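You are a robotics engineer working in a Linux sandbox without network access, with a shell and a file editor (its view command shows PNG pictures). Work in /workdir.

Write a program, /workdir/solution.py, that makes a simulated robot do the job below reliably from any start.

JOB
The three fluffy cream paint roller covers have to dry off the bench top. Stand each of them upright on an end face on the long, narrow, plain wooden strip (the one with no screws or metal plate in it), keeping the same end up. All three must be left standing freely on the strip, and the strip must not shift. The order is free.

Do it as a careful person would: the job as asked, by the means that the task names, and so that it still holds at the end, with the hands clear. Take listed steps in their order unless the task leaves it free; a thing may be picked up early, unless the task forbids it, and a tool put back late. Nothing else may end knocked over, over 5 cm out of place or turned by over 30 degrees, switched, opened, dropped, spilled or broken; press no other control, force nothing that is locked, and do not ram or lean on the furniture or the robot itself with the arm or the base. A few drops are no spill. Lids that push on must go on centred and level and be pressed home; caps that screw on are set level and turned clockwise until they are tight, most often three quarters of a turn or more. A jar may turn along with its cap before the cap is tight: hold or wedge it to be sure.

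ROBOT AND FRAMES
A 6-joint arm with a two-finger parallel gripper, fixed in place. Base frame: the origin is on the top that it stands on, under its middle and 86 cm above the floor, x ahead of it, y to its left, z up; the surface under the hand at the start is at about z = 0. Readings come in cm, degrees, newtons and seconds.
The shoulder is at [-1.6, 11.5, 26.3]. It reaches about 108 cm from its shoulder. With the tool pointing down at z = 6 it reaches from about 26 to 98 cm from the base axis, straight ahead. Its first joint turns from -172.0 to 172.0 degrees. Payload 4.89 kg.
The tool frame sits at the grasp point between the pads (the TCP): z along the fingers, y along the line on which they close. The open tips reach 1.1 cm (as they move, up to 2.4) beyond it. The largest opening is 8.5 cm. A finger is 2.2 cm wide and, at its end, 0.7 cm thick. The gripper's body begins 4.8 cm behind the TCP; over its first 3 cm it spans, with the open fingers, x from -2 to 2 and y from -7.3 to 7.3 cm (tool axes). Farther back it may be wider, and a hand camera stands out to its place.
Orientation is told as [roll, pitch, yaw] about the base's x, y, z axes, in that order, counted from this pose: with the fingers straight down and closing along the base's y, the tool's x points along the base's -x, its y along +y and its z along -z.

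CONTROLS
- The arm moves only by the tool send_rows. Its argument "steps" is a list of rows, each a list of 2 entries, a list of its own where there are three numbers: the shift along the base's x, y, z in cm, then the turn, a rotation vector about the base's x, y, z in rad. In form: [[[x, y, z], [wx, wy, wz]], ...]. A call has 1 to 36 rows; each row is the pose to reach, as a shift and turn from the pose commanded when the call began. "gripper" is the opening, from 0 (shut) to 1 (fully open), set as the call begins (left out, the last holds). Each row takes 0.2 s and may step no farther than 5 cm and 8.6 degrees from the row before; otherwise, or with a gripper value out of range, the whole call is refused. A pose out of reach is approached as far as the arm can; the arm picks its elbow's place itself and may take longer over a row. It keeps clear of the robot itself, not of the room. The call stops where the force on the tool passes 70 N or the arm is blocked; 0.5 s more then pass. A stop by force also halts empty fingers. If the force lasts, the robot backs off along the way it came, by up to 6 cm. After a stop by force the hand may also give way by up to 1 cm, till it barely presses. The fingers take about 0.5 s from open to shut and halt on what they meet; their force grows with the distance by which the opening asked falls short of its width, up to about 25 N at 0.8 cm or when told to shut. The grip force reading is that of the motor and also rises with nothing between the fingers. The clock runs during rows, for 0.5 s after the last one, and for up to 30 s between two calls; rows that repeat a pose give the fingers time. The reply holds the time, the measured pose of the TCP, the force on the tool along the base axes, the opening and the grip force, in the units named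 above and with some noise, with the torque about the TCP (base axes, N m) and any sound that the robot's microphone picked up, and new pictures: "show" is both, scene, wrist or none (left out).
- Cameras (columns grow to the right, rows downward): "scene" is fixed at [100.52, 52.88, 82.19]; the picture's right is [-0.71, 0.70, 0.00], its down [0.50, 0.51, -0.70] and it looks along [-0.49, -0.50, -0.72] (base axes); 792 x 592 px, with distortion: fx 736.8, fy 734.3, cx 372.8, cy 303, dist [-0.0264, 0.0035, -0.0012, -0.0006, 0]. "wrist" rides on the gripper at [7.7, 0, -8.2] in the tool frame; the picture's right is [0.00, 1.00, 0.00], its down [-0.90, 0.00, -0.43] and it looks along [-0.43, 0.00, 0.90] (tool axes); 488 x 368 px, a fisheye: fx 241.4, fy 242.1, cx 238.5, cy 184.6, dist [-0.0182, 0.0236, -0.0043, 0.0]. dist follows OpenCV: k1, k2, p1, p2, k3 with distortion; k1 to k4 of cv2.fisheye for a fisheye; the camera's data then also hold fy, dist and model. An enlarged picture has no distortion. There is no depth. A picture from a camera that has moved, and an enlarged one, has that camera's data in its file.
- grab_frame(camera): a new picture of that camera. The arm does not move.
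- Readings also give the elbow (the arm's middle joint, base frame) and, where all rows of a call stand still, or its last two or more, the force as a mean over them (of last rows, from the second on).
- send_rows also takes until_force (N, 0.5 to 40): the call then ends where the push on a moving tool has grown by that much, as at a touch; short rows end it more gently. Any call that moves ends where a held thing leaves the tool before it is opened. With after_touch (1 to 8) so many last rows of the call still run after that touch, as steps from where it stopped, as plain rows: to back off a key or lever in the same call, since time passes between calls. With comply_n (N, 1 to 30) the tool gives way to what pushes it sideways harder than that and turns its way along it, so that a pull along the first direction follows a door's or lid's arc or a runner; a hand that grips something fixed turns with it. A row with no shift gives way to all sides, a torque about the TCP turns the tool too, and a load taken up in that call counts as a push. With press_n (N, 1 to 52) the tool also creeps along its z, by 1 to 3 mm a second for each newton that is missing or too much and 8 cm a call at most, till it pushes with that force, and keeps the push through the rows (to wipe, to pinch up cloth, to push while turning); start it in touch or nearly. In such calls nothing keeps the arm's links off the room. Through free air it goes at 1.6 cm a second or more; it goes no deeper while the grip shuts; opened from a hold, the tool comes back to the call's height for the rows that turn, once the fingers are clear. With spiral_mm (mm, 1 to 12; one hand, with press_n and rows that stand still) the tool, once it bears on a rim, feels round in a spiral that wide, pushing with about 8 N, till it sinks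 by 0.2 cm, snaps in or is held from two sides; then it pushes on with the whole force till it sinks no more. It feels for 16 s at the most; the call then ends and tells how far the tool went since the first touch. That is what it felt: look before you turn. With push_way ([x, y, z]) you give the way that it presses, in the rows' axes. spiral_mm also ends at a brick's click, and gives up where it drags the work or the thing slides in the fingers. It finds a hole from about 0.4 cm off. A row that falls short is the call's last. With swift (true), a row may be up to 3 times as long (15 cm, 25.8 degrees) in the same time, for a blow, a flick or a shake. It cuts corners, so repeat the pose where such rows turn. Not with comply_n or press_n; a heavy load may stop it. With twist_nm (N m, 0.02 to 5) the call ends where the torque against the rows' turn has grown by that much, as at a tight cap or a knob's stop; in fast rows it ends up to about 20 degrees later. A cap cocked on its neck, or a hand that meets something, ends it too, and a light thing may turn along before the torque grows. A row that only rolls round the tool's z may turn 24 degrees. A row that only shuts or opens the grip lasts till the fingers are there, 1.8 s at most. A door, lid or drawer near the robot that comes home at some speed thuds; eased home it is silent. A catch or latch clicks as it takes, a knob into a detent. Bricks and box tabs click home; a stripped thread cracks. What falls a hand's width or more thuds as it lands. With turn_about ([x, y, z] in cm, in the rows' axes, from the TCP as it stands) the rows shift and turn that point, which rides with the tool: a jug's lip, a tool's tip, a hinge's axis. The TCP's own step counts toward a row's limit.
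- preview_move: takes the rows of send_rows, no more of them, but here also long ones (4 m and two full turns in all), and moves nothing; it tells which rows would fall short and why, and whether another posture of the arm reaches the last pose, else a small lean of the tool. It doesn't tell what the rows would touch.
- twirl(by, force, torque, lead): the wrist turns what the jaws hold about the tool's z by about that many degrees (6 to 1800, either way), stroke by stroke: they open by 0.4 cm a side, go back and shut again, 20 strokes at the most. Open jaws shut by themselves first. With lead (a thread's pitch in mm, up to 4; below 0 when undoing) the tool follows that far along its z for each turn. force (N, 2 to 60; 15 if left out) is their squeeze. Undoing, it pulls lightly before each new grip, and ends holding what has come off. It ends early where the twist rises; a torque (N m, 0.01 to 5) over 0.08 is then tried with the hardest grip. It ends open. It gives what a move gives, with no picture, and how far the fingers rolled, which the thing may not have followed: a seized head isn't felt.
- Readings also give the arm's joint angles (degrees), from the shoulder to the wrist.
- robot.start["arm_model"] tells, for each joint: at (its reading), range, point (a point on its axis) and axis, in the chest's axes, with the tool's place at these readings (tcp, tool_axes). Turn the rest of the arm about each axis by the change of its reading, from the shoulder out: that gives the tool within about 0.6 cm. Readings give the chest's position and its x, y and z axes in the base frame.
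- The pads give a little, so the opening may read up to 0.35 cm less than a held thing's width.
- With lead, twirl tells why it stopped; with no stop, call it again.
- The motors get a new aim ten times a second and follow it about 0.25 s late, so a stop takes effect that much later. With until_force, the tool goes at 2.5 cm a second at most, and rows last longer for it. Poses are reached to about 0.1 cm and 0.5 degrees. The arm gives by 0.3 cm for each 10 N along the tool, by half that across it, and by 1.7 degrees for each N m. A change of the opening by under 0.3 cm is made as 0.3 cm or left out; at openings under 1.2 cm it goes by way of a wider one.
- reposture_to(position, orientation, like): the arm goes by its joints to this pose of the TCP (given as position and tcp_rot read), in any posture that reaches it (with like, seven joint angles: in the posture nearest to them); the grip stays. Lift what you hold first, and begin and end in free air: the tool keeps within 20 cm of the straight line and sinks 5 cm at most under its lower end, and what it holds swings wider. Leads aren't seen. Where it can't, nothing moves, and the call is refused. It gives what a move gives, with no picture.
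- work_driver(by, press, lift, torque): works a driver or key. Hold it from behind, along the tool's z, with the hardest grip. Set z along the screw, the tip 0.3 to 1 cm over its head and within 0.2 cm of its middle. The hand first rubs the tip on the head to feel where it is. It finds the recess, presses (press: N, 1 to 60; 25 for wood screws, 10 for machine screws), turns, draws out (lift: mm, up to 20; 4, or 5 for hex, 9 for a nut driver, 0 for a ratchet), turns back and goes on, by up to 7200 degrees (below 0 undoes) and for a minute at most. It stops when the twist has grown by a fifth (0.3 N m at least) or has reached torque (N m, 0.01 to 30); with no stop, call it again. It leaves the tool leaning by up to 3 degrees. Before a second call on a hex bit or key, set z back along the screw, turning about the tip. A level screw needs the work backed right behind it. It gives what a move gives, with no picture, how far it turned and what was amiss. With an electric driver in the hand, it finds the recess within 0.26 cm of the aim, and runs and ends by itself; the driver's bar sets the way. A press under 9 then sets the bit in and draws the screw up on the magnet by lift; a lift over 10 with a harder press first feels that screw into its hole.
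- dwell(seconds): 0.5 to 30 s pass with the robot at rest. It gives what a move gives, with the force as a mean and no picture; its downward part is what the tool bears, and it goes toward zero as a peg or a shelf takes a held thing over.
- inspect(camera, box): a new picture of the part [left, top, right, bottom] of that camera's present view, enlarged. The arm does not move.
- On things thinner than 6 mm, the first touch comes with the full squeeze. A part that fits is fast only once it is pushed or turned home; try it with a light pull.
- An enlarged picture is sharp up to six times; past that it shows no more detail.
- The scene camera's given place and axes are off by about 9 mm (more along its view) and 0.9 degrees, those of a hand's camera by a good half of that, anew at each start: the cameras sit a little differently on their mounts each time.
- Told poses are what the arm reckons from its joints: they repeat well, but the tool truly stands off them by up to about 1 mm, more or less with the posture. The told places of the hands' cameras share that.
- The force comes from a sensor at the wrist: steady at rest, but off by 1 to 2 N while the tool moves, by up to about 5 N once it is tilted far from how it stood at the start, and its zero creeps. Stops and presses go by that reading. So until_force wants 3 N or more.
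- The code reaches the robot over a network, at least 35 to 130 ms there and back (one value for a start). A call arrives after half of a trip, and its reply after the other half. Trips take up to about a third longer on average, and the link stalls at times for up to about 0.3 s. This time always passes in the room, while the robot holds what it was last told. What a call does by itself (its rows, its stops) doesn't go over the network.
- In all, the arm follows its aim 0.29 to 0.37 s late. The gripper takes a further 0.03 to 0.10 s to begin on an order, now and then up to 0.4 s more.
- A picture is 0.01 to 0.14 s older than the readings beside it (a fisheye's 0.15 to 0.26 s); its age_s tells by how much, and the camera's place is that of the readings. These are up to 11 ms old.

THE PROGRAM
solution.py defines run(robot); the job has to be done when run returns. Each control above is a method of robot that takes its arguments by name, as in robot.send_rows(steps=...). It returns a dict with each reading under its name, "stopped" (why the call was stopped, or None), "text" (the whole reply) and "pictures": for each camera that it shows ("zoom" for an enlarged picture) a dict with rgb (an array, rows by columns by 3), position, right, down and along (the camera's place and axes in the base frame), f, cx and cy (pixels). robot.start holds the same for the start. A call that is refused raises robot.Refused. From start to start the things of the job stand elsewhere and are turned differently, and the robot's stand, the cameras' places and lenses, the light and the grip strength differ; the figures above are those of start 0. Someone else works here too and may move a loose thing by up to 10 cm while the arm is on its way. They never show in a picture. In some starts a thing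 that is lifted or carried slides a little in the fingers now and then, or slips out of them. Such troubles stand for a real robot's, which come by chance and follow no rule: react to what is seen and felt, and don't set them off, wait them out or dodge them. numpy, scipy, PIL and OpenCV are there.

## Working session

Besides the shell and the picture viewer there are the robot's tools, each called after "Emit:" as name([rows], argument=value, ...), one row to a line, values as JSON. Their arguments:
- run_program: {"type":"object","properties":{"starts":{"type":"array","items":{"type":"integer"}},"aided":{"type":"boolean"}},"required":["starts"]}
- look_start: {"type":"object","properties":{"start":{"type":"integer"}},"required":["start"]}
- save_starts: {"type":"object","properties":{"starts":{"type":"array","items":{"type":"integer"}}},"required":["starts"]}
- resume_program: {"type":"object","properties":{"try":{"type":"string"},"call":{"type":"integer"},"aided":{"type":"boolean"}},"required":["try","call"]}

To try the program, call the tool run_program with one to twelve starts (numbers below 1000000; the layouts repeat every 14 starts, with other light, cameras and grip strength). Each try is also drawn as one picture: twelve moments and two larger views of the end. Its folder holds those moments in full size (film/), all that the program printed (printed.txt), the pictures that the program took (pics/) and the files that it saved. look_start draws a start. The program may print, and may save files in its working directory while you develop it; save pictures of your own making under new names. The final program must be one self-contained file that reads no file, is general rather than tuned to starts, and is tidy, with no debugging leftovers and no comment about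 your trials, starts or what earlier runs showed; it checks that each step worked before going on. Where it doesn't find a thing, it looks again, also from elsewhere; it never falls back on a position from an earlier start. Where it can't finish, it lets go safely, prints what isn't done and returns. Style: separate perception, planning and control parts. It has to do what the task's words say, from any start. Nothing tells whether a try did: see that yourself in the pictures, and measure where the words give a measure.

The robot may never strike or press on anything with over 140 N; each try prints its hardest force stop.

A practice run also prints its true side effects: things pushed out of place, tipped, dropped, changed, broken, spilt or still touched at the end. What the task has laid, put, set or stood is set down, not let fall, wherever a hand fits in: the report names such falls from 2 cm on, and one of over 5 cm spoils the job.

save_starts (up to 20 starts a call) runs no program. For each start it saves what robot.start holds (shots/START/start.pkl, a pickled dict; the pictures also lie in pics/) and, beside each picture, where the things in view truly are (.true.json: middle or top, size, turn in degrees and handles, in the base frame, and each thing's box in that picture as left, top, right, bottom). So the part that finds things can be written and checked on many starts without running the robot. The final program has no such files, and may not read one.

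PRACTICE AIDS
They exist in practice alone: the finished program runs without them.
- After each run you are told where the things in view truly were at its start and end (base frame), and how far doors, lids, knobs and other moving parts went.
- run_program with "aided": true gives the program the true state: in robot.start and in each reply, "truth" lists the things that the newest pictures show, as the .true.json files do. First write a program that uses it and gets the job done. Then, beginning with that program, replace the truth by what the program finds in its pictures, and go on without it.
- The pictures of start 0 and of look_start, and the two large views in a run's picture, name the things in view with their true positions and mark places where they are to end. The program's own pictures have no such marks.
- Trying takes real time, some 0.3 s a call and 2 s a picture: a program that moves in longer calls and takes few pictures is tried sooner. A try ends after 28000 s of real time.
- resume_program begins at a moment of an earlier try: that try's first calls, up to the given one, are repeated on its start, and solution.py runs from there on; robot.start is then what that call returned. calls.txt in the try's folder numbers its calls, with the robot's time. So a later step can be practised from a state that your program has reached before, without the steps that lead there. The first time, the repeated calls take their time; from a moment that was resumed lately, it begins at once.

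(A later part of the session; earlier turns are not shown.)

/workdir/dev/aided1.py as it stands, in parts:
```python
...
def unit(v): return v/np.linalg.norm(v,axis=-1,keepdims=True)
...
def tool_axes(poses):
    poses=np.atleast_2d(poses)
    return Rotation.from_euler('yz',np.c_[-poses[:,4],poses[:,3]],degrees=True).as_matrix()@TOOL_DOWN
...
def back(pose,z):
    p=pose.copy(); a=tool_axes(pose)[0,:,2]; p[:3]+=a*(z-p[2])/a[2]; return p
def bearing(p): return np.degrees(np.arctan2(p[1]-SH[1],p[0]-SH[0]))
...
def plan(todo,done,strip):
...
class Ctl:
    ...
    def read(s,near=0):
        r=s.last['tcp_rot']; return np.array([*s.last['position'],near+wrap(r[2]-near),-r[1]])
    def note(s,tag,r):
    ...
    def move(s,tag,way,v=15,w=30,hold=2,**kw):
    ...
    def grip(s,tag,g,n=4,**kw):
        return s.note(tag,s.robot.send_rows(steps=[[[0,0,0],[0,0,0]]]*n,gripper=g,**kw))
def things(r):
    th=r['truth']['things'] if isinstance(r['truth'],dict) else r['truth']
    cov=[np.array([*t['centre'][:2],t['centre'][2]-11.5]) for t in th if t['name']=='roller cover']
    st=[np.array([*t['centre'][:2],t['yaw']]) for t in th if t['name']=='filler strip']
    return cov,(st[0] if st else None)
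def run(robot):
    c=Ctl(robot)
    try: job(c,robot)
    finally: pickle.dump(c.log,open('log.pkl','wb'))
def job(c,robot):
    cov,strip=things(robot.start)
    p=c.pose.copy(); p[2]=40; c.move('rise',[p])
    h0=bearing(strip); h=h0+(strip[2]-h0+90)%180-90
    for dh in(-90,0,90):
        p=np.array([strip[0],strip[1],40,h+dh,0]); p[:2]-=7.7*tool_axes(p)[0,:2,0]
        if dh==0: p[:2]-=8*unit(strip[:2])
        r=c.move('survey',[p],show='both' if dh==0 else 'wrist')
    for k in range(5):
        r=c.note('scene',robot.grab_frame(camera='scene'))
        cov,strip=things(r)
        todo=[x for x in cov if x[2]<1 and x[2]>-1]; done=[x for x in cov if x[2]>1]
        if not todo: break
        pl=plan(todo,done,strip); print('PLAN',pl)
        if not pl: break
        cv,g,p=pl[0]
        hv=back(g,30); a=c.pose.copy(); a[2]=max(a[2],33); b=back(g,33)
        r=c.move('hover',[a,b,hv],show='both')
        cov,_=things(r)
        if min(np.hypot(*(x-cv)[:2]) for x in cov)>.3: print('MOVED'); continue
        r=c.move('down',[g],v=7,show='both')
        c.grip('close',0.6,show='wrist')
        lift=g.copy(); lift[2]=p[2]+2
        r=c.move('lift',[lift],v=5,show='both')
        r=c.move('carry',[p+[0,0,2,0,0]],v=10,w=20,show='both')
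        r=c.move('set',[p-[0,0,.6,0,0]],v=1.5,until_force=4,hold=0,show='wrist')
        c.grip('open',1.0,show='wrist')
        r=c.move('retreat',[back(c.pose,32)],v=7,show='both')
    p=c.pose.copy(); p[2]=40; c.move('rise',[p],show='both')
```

```bash
cd /workdir; ls runs/002_start8 runs/002_start8/pics | head -30; grep -v TEXT runs/002_start8/printed.txt | cut -c1-170 | sed -n 10,45p; python3 - <<'E'
import pickle
L=pickle.load(open('/workdir/runs/002_start0/log.pkl','rb'))
print(L[-1][1].keys()); print(L[-1][1]['truth']); print(L[-1][1]['text'])
E
```

```text
runs/002_start8:
calls.txt
film
film.png
log.pkl
pics
printed.txt
solution.py

runs/002_start8/pics:
000_scene.json
000_scene.png
000_wrist.json
000_wrist.png
002_wrist.json
002_wrist.png
004_scene.json
004_scene.png
004_wrist.json
004_wrist.png
005_wrist.json
005_wrist.png
006_scene.json
006_scene.png
007_scene.json
007_scene.png
007_wrist.json
007_wrist.png
008_scene.json
008_scene.png
       [([53.4, -4.0, 11.5], 0, 92.0), ([60.0, 6.4, 1.0], 0, 0.0), ([69.8, -5.1, 11.5], 0, -6.0), ([110.6, -8.1, 11.5], 0, -74.0)]
PLAN [(array([110.6,  -8.1,   0. ]), array([110.6       ,  -8.1       ,  19.8       ,  -4.42802551,
        45.        ]), array([82. ,  6.4, 21.8,  0. , 45. ])), (array([69.8, -5.1,  0. ]), array([69.8       , -5.1       , 19.8       , -4.57035187,  0.        ]), array
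hover 22.4 [100.38, -7.37, 30.02] [0.1, -45.0, -4.7] F [0.5, 2.2, -2.0] [-0.26, -0.14, -0.14] op 8.52 0.1 STOP None
       [([53.4, -4.0, 11.5], 0, 92.0), ([60.0, 6.4, 1.0], 0, 0.0), ([69.8, -5.1, 11.5], 0, -6.0), ([110.6, -8.1, 11.5], 0, -74.0)]
down 26.2 [110.63, -8.04, 19.87] [0.1, -45.0, -4.7] F [0.6, 2.6, -1.5] [-0.3, -0.08, -0.18] op 8.52 0.2 STOP None
       [([53.4, -4.0, 11.5], 0, 92.0), ([60.0, 6.4, 1.0], 0, 0.0), ([69.8, -5.1, 11.5], 0, -6.0), ([110.6, -8.1, 11.5], 0, -74.0)]
close 28.0 [110.6, -8.07, 20.0] [0.1, -45.1, -4.3] F [0.1, 2.5, 0.6] [-0.26, -0.14, -0.16] op 5.2 2.4 STOP None
       [([53.4, -4.0, 11.5], 0, 92.0), ([60.0, 6.4, 1.0], 0, 0.0), ([69.8, -5.1, 11.5], 0, -6.0), ([110.7, -8.2, 11.5], 1, -75.0)]
lift 30.4 [110.64, -8.11, 23.62] [0.1, -45.1, -4.8] F [0.8, 2.5, -2.3] [-0.29, -0.1, -0.19] op 5.2 0.9 STOP None
       [([53.4, -4.0, 11.5], 0, 92.0), ([60.0, 6.4, 1.0], 0, 0.0), ([69.8, -5.1, 11.5], 0, -6.0), ([110.7, -8.2, 15.2], 1, -75.0)]
carry 35.4 [81.97, 6.39, 23.78] [-0.1, -44.9, 0.1] F [0.7, 2.7, -2.3] [-0.28, -0.12, -0.19] op 5.2 0.7 STOP None
set 38.0 [82.0, 6.41, 22.18] [0.0, -44.9, 0.0] F [0.6, 2.5, -1.7] [-0.23, -0.11, -0.15] op 5.2 1.5 STOP stopped in row 10: the force on the tool changed by as much as was
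open 40.0 [82.0, 6.4, 22.18] [0.0, -44.9, 0.1] F [0.3, 2.5, -1.7] [-0.27, -0.14, -0.18] op 8.52 0.1 STOP None
retreat 43.6 [72.22, 6.4, 32.04] [0.0, -44.9, 0.1] F [0.9, 2.6, -2.0] [-0.28, -0.11, -0.19] op 8.52 0.0 STOP None
       [([53.4, -4.0, 11.5], 0, 92.0), ([60.0, 6.4, 1.0], 0, 0.0), ([69.8, -5.1, 11.5], 0, -6.0), ([81.9, 6.5, 13.5], 0, -66.0)]
scene None None None F None None op None None STOP None
       [([53.4, -4.0, 11.5], 0, 92.0), ([60.0, 6.4, 1.0], 0, 0.0), ([69.8, -5.1, 11.5], 0, -6.0), ([81.9, 6.5, 13.5], 0, -66.0)]
PLAN [(array([69.8, -5.1,  0. ]), array([69.8       , -5.1       , 19.8       , -4.57035187,  0.        ]), array([68. ,  6.4, 21.8,  0. ,  0. ])), (array([53.4, -4. ,  0
hover 47.5 [69.77, -5.06, 29.98] [-0.2, -0.3, -4.4] F [-0.2, 0.1, 0.4] [-0.04, -0.03, 0.01] op 8.52 0.1 STOP None
       [([53.4, -4.0, 11.5], 0, 92.0), ([60.0, 6.4, 1.0], 0, 0.0), ([69.8, -5.1, 11.5], 0, -6.0), ([81.9, 6.5, 13.5], 0, -66.0)]
down 50.7 [69.86, -5.08, 19.81] [0.0, 0.3, -4.9] F [-0.5, 0.0, 0.2] [-0.01, -0.08, 0.01] op 8.52 0.1 STOP None
       [([53.4, -4.0, 11.5], 0, 92.0), ([60.0, 6.4, 1.0], 0, 0.0), ([69.8, -5.1, 11.5], 0, -6.0), ([81.9, 6.5, 13.5], 0, -66.0)]
close 52.7 [69.91, -5.08, 19.99] [0.0, 0.2, -4.8] F [-0.8, 0.4, 4.4] [0.0, -0.03, 0.01] op 4.96 2.8 STOP None
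       [([53.4, -4.0, 11.5], 0, 92.0), ([60.0, 6.4, 1.0], 0, 0.0), ([69.8, -5.1, 11.5], 0, -6.0), ([81.9, 6.5, 13.5], 0, -66.0)]
lift 55.1 [69.74, -5.12, 23.65] [0.0, 0.2, -4.4] F [-0.4, -0.3, -0.5] [0.04, -0.06, -0.01] op 4.92 2.0 STOP None
       [([53.4, -4.0, 11.5], 0, 92.0), ([60.0, 6.4, 1.0], 0, 0.0), ([69.7, -5.2, 15.2], 0, -6.0), ([81.9, 6.5, 13.5], 0, -66.0)]
carry 57.9 [67.99, 6.42, 23.78] [0.0, 0.1, -0.1] F [-0.1, -0.1, -0.3] [0.02, -0.02, 0.0] op 4.92 1.5 STOP None
       [([53.4, -4.0, 11.5], 0, 92.0), ([60.0, 6.4, 1.0], 0, 0.0), ([67.9, 6.4, 15.3], 0, -1.0), ([81.9, 6.5, 13.5], 0, -66.0)]
set 60.4 [68.03, 6.39, 21.93] [0.0, 0.1, -0.1] F [0.1, -0.1, 0.1] [0.01, 0.02, 0.02] op 4.92 2.6 STOP stopped in row 9: the force on the tool changed by as much as was as
       [([53.4, -4.0, 11.5], 0, 92.0), ([60.0, 6.4, 1.0], 0, 0.0), ([68.0, 6.3, 13.5], 0, -1.0), ([82.0, 6.5, 13.5], 0, -66.0)]
open 62.2 [68.04, 6.39, 21.95] [0.0, 0.1, -0.1] F [-0.1, -0.3, 0.3] [0.03, -0.01, 0.01] op 8.52 0.1 STOP None
       [([53.4, -4.0, 11.5], 0, 92.0), ([60.0, 6.4, 1.0], 0, 0.0), ([68.0, 6.3, 13.5], 0, -1.0), ([82.0, 6.5, 13.5], 0, -66.0)]
retreat 65.4 [67.99, 6.36, 32.05] [0.0, 0.1, -0.1] F [0.1, -0.3, -0.1] [0.04, 0.02, -0.01] op 8.52 0.0 STOP None
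       [([53.4, -4.0, 11.5], 0, 92.0), ([60.0, 6.4, 1.0], 0, 0.0), ([68.0, 6.3, 13.5], 0, -1.0), ([82.0, 6.5, 13.5], 0, -66.0)]
scene None None None F None None op None None STOP None
dict_keys(['stopped', 'text', 't', 'position', 'tcp_rot', 'wrist_force', 'mean force', 'ft_torque', 'opening', 'gripper_force', 'joint angles', 'elbow', "joints allow a turn about the tool's z of", 'chest position', 'chest axes', 'truth', 'pictures'])
[]
t: 21.4
position: [90.78, 4.2, 29.98]
tcp_rot: [-0.3, 0.1, 2.7]
wrist_force: [0.2, -0.4, 0.4]
mean force: [0.29, -0.16, -0.05]
ft_torque: [0.05, 0.02, 0.02]
opening: 8.53
gripper_force: 0.0
joint angles: [-6.2, 55.1, 0.0, 29.7, 84.7, 90.3, -8.9]
elbow: [40.69, -3.0, 50.6]
joints allow a turn about the tool's z of: [180.0, -160.0]
chest position: [-0.02, -0.01, 26.31]
chest axes: [[1.0, 0.0, 0.0], [0.0, 1.0, 0.0], [0.0, 0.0, 1.0]]
```

View /workdir/runs/002_start8/film.png

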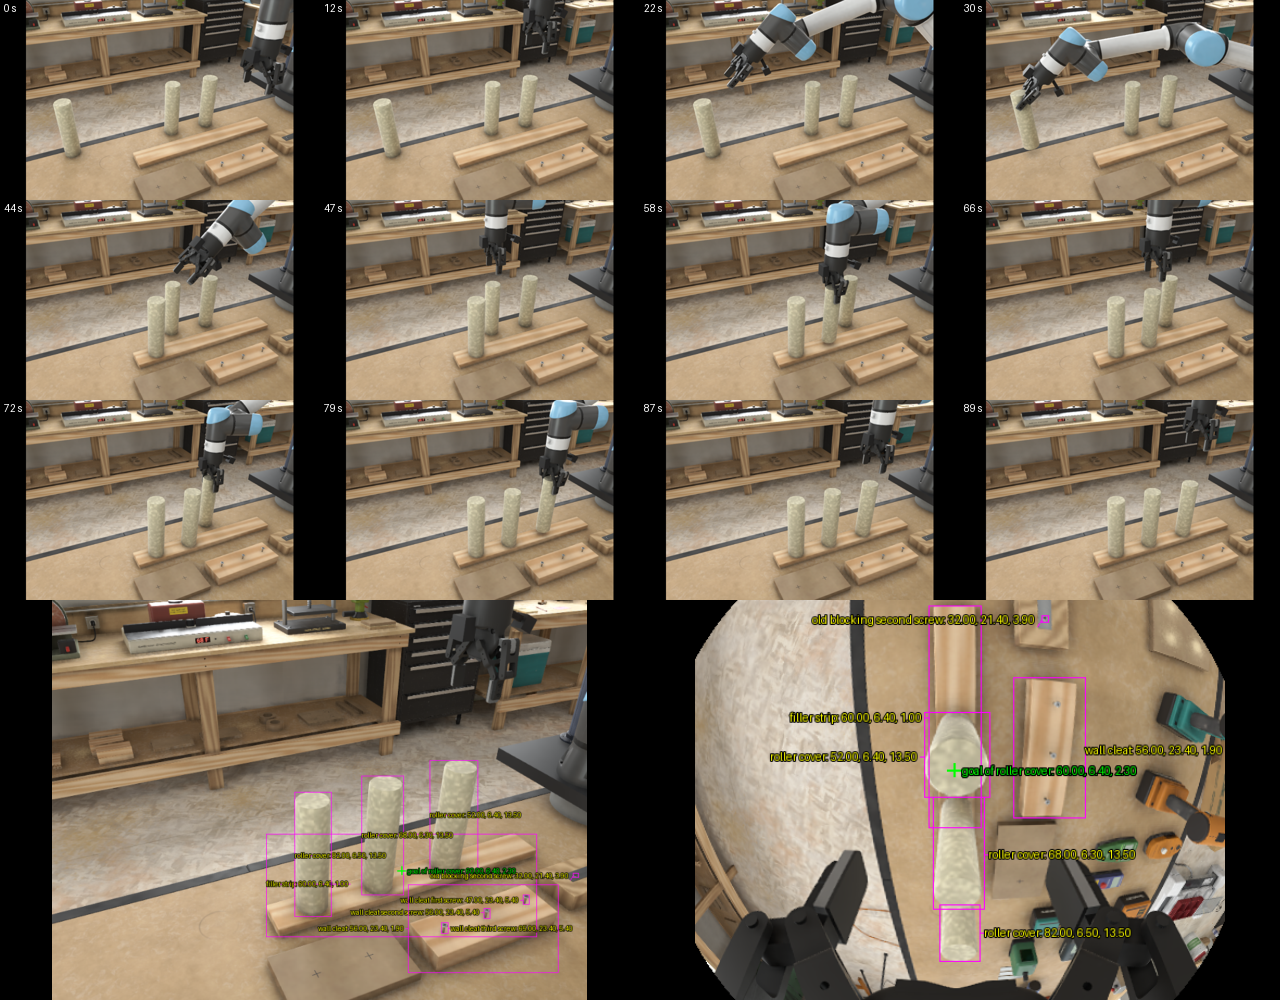

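```bash
cd /workdir/dev; python3 - <<'E'
s=open('aided1.py').read()
s=s[:s.index('def job(')]+'''
def job(c,robot):
    cov,strip=things(robot.start)
    p=c.pose.copy(); p[2]=34; c.move('rise',[p])
    cv=sorted(cov,key=lambda x:x[0])[1]
    g=np.array([cv[0],cv[1],19.8,0,0]); c.move('hover',[back(g,34),back(g,30)]); c.move('down',[g],v=7)
    for o in (.75,.7,.65,.6,.55,.5,.45,.4,.35,.3,.2,0):
        c.grip('close%.2f'%o,o,show='both' if o in(.5,.3,0) else 'none')
    c.move('lift',[g+[0,0,2,0,0]],v=5,show='both')
    c.note('dwell',robot.dwell(seconds=3))
    c.move('set',[g-[0,0,1,0,0]],v=1.5,until_force=4,hold=0)
    c.grip('open',1.0,show='both')
    c.move('retreat',[back(c.pose,32)],v=7,show='both')
'''
open('../solution.py','w').write(s)
E
```

```text
(no output)
```

Emit:
run_program(starts=[8], aided=true)

```text
start 8: the program ran to its end; ended at 44 s after 20 calls; force stops 0; side effects: none; picture: runs/003_start8/film.png
truly, at the start (base frame, cm): roller cover middle [53.4, -4.0, 11.5], turned 92.0 degrees; filler strip middle [60.0, 6.4, 1.0], turned 0.0 degrees; roller cover middle [69.8, -5.1, 11.5], turned -6.0 degrees; roller cover middle [110.6, -8.1, 11.5], turned -74.0 degrees; wall cleat second screw middle [56.0, 23.4, 5.4], slid to 0.0 (shut 0.0, open 1.6); wall cleat first screw middle [47.0, 23.4, 5.4], slid to 0.0 (shut 0.0, open 1.6); wall cleat third screw middle [65.0, 23.4, 5.4], slid to 0.0 (shut 0.0, open 1.6); wall cleat middle [56.0, 23.4, 1.9], turned 0.0 degrees; old blocking second screw middle [32.0, 21.4, 3.9], slid to 1.65 (shut 0.0, open 1.6); screw gun direction switch middle [64.4, 55.1, 17.6], slid to -0.4 (shut -0.4, open 0.4); screw gun middle [64.1, 55.3, 14.7], turned 80.0 degrees; pilot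 drill direction switch middle [46.4, 57.1, 17.6], slid to -0.4 (shut -0.4, open 0.4); pilot drill middle [46.1, 57.3, 14.7], turned 75.0 degrees; old blocking middle [27.0, 21.4, 1.9], turned 0.0 degrees; drawer front middle [83.0, 21.4, 1.0], turned 0.0 degrees; old blocking first screw middle [22.0, 21.4, 3.9], slid to 1.65 (shut 0.0, open 1.6)
truly, at the end (base frame, cm): roller cover middle [53.4, -4.0, 11.5], turned 92.0 degrees; filler strip middle [60.0, 6.4, 1.0], turned 0.0 degrees; roller cover middle [69.7, -5.1, 11.5], turned -5.0 degrees; roller cover middle [110.6, -8.1, 11.5], turned -74.0 degrees; wall cleat third screw middle [65.0, 23.4, 5.4], slid to 0.0 (shut 0.0, open 1.6); wall cleat second screw middle [56.0, 23.4, 5.4], slid to 0.0 (shut 0.0, open 1.6); drawer front middle [83.0, 21.4, 1.0], turned 0.0 degrees; wall cleat middle [56.0, 23.4, 1.9], turned 0.0 degrees
truly, parts that move: wall cleat second screw slides from 0 (shut) to 16 (open) mm: 0 at the start, 0 to 0 on the way, 0 at the end; wall cleat first screw slides from 0 (shut) to 16 (open) mm: 0 at the start, 0 to 0 on the way, 0 at the end; wall cleat third screw slides from 0 (shut) to 16 (open) mm: 0 at the start, 0 to 0 on the way, 0 at the end; old blocking second screw slides from 0 (shut) to 16 (open) mm: 16.5 at the start, 16.5 to 16.5 on the way, 16.5 at the end; screw gun direction switch slides from -4 (shut) to 4 (open) mm: -4 at the start, -4 to -4 on the way, -4 at the end; pilot drill direction switch slides from -4 (shut) to 4 (open) mm: -4 at the start, -4 to -4 on the way, -4 at the end; old blocking first screw slides from 0 (shut) to 16 (open) mm: 16.5 at the start, 16.5 to 16.5 on the way, 16.5 at the end
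 0.0), ([69.8, -5.2, 11.5], 0, -6.0), ([110.6, -8.1, 11.5], 0, -74.0)]
close0.20 29.2 [69.85, -5.09, 20.08] [0.0, -0.1, -0.4] F [-0.2, -0.2, 7.3] [0.0, -0.04, 0.0] op 3.04 26.1 STOP None
       [([53.4, -4.0, 11.5], 0, 92.0), ([60.0, 6.4, 1.0], 0, 0.0), ([69.8, -5.2, 11.5], 0, -6.0), ([110.6, -8.1, 11.5], 0, -74.0)]
close0.00 30.8 [69.84, -5.09, 20.07] [0.0, -0.1, -0.4] F [-0.3, 0.0, 7.5] [-0.02, -0.02, 0.0] op 3.04 26.8 STOP None
       [([53.4, -4.0, 11.5], 0, 92.0), ([60.0, 6.4, 1.0], 0, 0.0), ([69.8, -5.2, 11.5], 0, -6.0), ([110.6, -8.1, 11.5], 0, -74.0)]
lift 33.0 [69.75, -5.18, 21.54] [0.0, 0.0, 0.1] F [-0.2, -0.1, -0.3] [0.02, -0.04, -0.01] op 3.0 26.2 STOP None
       [([53.4, -4.0, 11.5], 0, 92.0), ([60.0, 6.4, 1.0], 0, 0.0), ([69.7, -5.2, 13.0], 0, -5.0), ([110.6, -8.1, 11.5], 0, -74.0)]
dwell 36.6 [69.75, -5.18, 21.54] [0.0, 0.0, 0.1] F [-0.3, -0.1, -0.3] [0.02, -0.04, 0.0] op 3.0 26.1 STOP None
       [([53.4, -4.0, 11.5], 0, 92.0), ([60.0, 6.4, 1.0], 0, 0.0), ([69.7, -5.2, 13.0], 0, -5.0), ([110.6, -8.1, 11.5], 0, -74.0)]
set 38.9 [69.79, -5.07, 20.09] [0.0, -0.1, 0.1] F [0.1, 0.5, 1.1] [-0.07, 0.0, 0.0] op 3.0 26.4 STOP stopped in row 8: the force on the tool changed by as much as was asked; the commanded pose now lies on the row's line, as far along as the tool got
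    TEXT t: 38.9 | position: [69.79, -5.07, 20.09] | tcp_rot: [0.0, -0.1, 0.1] | wrist_force: [0.1, 0.5, 1.1] | ft_torque: [-0.07, 0.0, 0.0] | opening: 3.0 | gripper_force: 26.4 | joint angles: [-16.6, 26.4, 0.0, 94.4, 120.9, 90.0, -16.7] | elbow: [24.29, -4.7, 64.41] | joints allow a turn about the tool's z of: [190.0, -150.0] | chest position: [-0.02, 0.0, 26.3] | chest axes: [[1.0, 0.0, 0.0], [0.0, 1.0, 0.0], [0.0, 0.0, 1.0]] | stopped in row 8: the force on the tool changed by as much as was asked; the commanded pose now lies on the row's line, as far along as the tool got
       [([53.4, -4.0, 11.5], 0, 92.0), ([60.0, 6.4, 1.0], 0, 0.0), ([69.8, -5.1, 11.5], 0, -5.0), ([110.6, -8.1, 11.5], 0, -74.0)]
open 40.9 [69.79, -5.07, 20.08] [0.0, -0.1, 0.1] F [-0.2, 0.0, 0.5] [0.0, -0.03, 0.0] op 8.52 0.2 STOP None
       [([53.4, -4.0, 11.5], 0, 92.0), ([60.0, 6.4, 1.0], 0, 0.0), ([69.7, -5.1, 11.5], 0, -5.0), ([110.6, -8.1, 11.5], 0, -74.0)]
retreat 44.3 [69.79, -5.08, 31.98] [0.0, -0.1, 0.1] F [0.2, -0.2, -0.2] [0.02, 0.01, -0.01] op 8.52 0.0 STOP None
       [([53.4, -4.0, 11.5], 0, 92.0), ([60.0, 6.4, 1.0], 0, 0.0), ([69.7, -5.1, 11.5], 0, -5.0), ([110.6, -8.1, 11.5], 0, -74.0)]
```

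```bash
cd /workdir; grep close runs/003_start8/printed.txt | cut -c1-170; python3 - <<'E'
import pickle,numpy as np,cv2
L=pickle.load(open('/workdir/runs/003_start8/log.pkl','rb'))
ims=[r['pictures']['wrist']['rgb'] for t,r in L[1:] if 'wrist' in r.get('pictures',{})]
L=pickle.load(open('/workdir/runs/002_start8/log.pkl','rb'))
i2=[cv2.putText(r['pictures']['wrist']['rgb'].copy(),t,(10,30),0,1,(255,0,0),2) for t,r in L[1:] if 'wrist' in r.get('pictures',{})]
ims=i2[:13]+ims[:3]
m=np.vstack([np.hstack(ims[i:i+4]) for i in (0,4,8,12)])
cv2.imwrite('m_b.png',m[...,::-1])
E
```

```text
close0.75 10.7 [69.84, -5.16, 19.75] [0.0, 0.1, -0.3] F [-0.2, -0.2, 0.1] [0.03, -0.03, 0.01] op 6.4 0.0 STOP None
close0.70 12.5 [69.84, -5.16, 19.74] [0.0, 0.1, -0.3] F [-0.2, 0.0, 0.1] [0.03, -0.04, 0.01] op 6.0 0.1 STOP None
close0.65 14.1 [69.84, -5.15, 19.79] [0.0, 0.1, -0.3] F [-0.3, 0.4, 1.5] [0.0, -0.05, 0.0] op 5.56 1.0 STOP None
close0.60 15.8 [69.82, -5.13, 19.88] [0.0, 0.1, -0.3] F [-0.3, 0.4, 2.2] [-0.01, -0.02, 0.0] op 4.96 2.7 STOP None
close0.55 17.6 [69.83, -5.13, 19.91] [0.0, 0.1, -0.3] F [-0.3, 0.2, 3.4] [0.02, -0.02, 0.0] op 4.72 3.8 STOP None
close0.50 19.4 [69.82, -5.15, 19.98] [-0.1, 0.1, -0.3] F [-0.5, 0.4, 4.1] [-0.03, -0.03, 0.0] op 4.2 6.2 STOP None
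close0.45 21.7 [69.78, -5.14, 20.0] [0.0, -0.2, -0.3] F [-0.3, 0.4, 4.6] [0.0, -0.04, 0.0] op 4.04 6.9 STOP None
close0.40 23.5 [69.83, -5.14, 20.03] [-0.1, -0.3, -0.3] F [-0.6, 0.8, 7.0] [-0.03, 0.04, 0.0] op 3.72 10.4 STOP None
close0.35 25.8 [69.81, -5.07, 20.04] [-0.1, -0.3, -0.4] F [-1.1, 0.6, 7.7] [-0.04, -0.01, 0.0] op 3.36 15.4 STOP None
close0.30 27.5 [69.81, -5.07, 20.06] [-0.1, -0.3, -0.4] F [-1.1, 0.4, 7.6] [0.01, 0.05, 0.0] op 3.12 22.4 STOP None
close0.20 29.2 [69.85, -5.09, 20.08] [0.0, -0.1, -0.4] F [-0.2, -0.2, 7.3] [0.0, -0.04, 0.0] op 3.04 26.1 STOP None
close0.00 30.8 [69.84, -5.09, 20.07] [0.0, -0.1, -0.4] F [-0.3, 0.0, 7.5] [-0.02, -0.02, 0.0] op 3.04 26.8 STOP None
```

View /workdir/m_b.png

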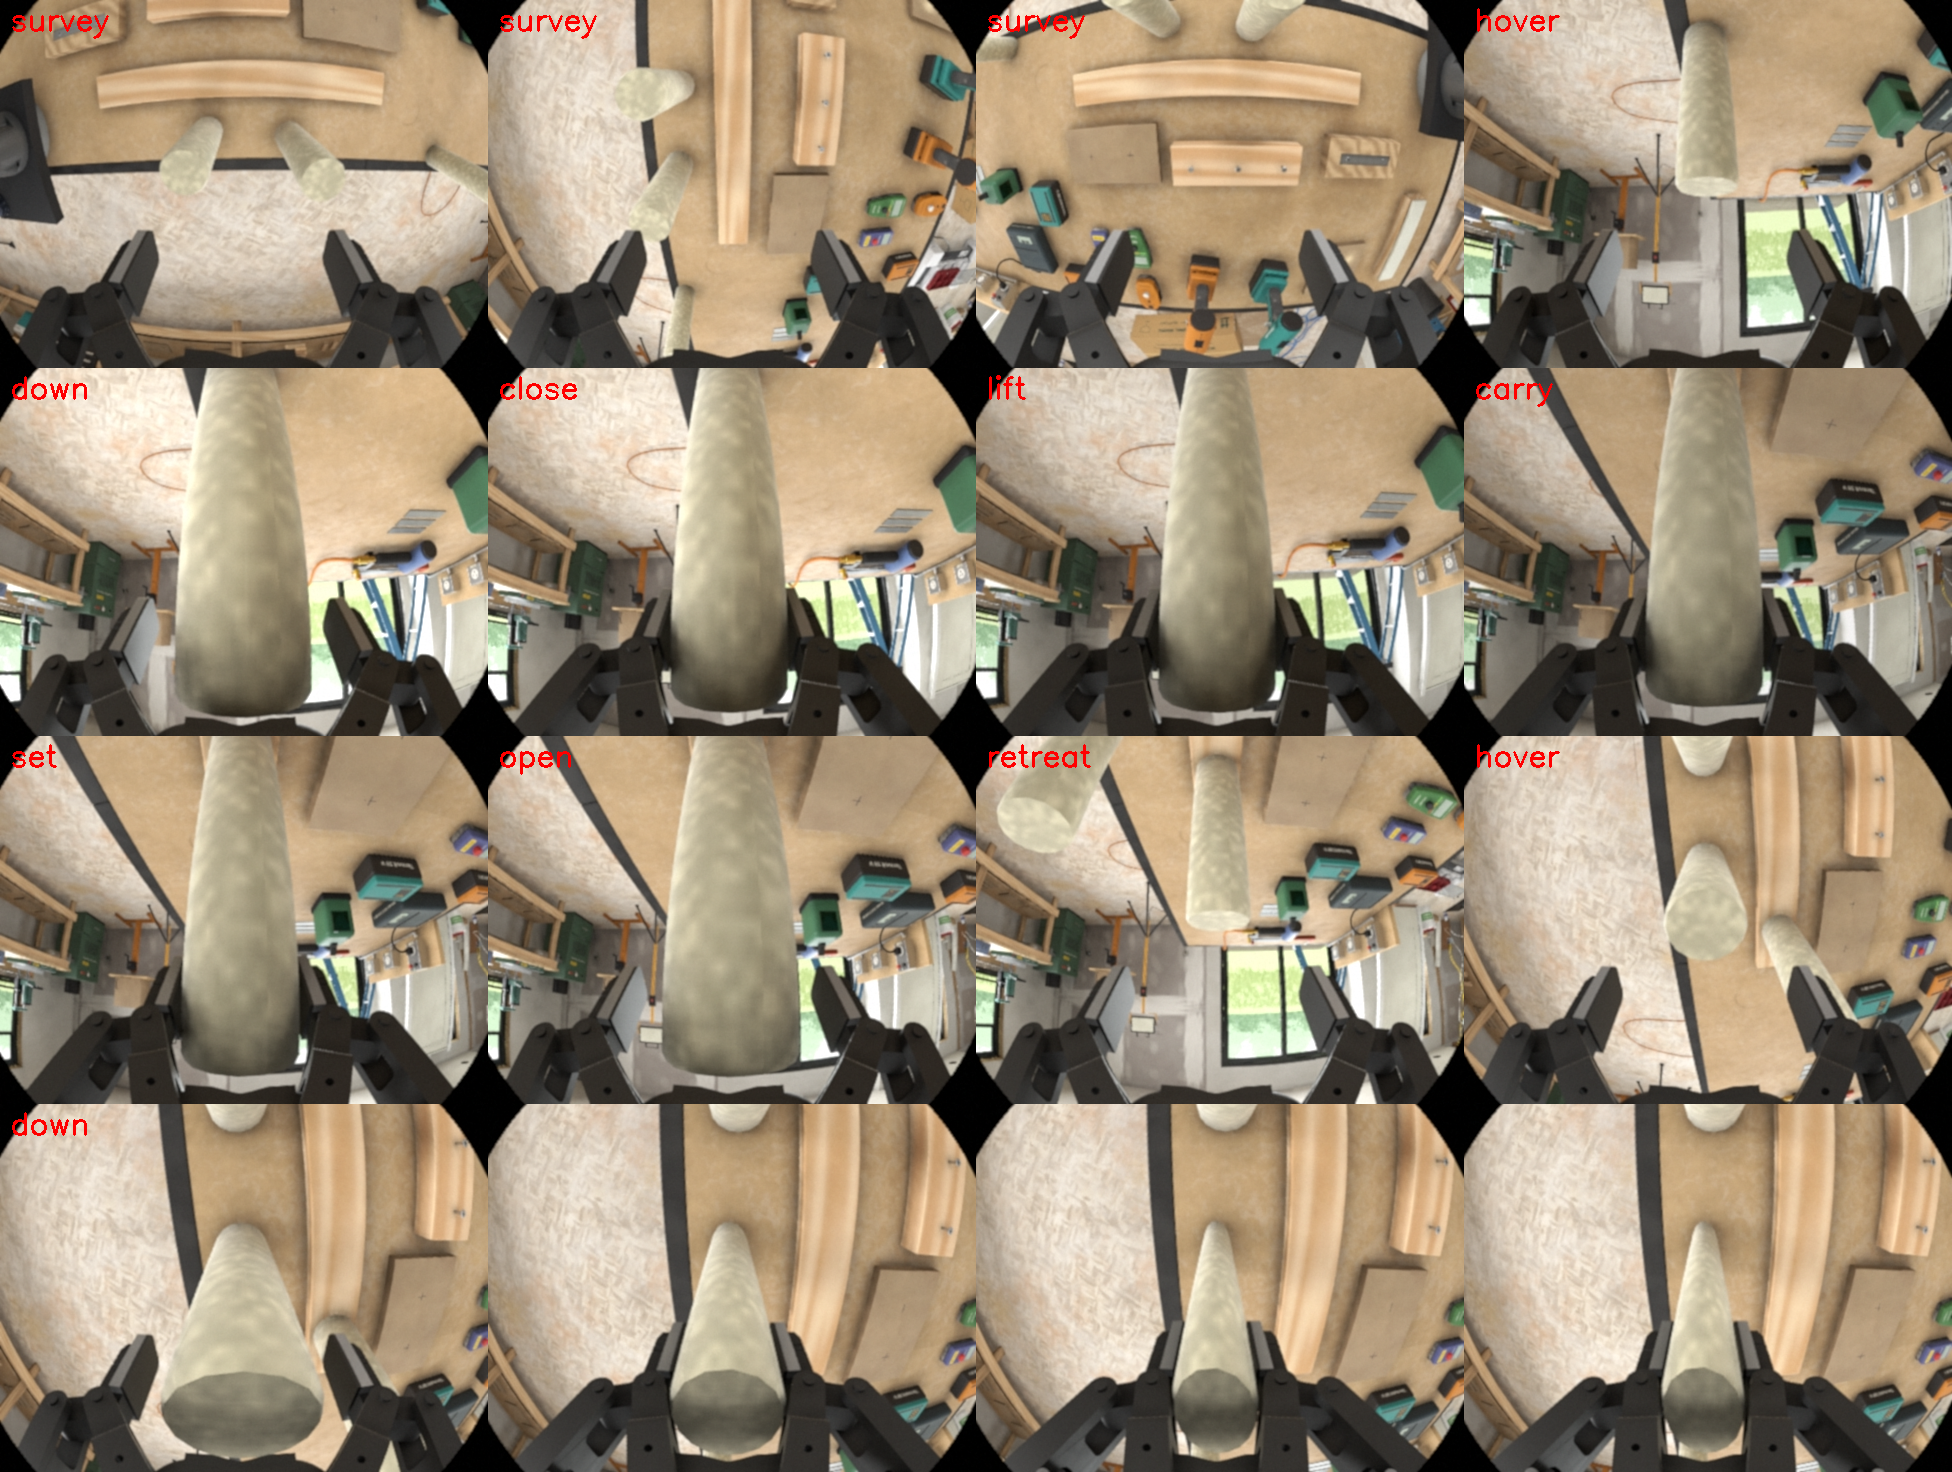

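```bash
cd /workdir/dev; python3 - <<'E'
s=open('aided1.py').read()
s=s[:s.index('def job(')]+'''
def job(c,robot):
    def latest():
        for t,r in c.log[::-1]:
            if r.get('truth'):
                cov,st=things(r)
                if len(cov)==3 and st is not None: return cov,st
        return None,None
    cov,strip=latest()
    p=c.pose.copy(); p[2]=40; c.move('rise',[p],show='both')
    cov,strip=latest()
    if cov is None: return
    h0=bearing(strip); h=h0+(strip[2]-h0+90)%180-90
    for dh in(-90,0,90):
        p=np.array([strip[0],strip[1],40,h+dh,0]); p[:2]-=7.7*tool_axes(p)[0,:2,0]
        if dh==0: p[:2]-=8*unit(strip[:2])
        r=c.move('survey',[p],show='both' if dh==0 else 'wrist')
    for k in range(6):
        cov,strip=latest()
        todo=[x for x in cov if x[2]<1 and x[2]>-1]; done=[x for x in cov if x[2]>1]
        if not todo: break
        pl=plan(todo,done,strip)
        if not pl: break
        cv,g,p=pl[0]
        hv=back(g,30); a=c.pose.copy(); a[2]=max(a[2],33); b=back(g,33)
        r=c.move('hover',[a,b,hv],show='both')
        cov,_=latest()
        if min(np.hypot(*(x-cv)[:2]) for x in cov)>.3: print('MOVED'); continue
        r=c.move('down',[g],v=7,show='both')
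        cov,_=latest()
        if min(np.hypot(*(x-cv)[:2]) for x in cov)>.5: print('MOVED2'); c.move('retreat',[hv],v=7,show='both'); continue
        c.grip('close',0.48)
        lift=g.copy(); lift[2]=p[2]+2.5
        r=c.move('lift',[lift],v=5,show='both')
        if not r['stopped']: r=c.move('carry',[p+[0,0,2.5,0,0]],v=10,w=20,show='both')
        if not r['stopped']: r=c.move('set',[p-[0,0,.6,0,0]],v=1.5,until_force=4,hold=0)
        else: print('LOST'); c.note('dwell',robot.dwell(seconds=2)); c.note('scene',robot.grab_frame(camera='scene'))
        c.grip('open',1.0)
        r=c.move('retreat',[back(c.pose,32)],v=7,show='both')
    p=c.pose.copy(); p[2]=40; c.move('rise',[p],show='both')
'''
s=s.replace("    try: job(c,robot)\n    finally: pickle.dump(c.log,open('log.pkl','wb'))","""    import io,contextlib
    with open('trace.txt','w') as f, contextlib.redirect_stdout(f):
        try: job(c,robot)
        finally: pickle.dump(c.log,open('log.pkl','wb'))""")
open('../solution.py','w').write(s); open('aided2.py','w').write(s)
E
```

```text
(no output)
```

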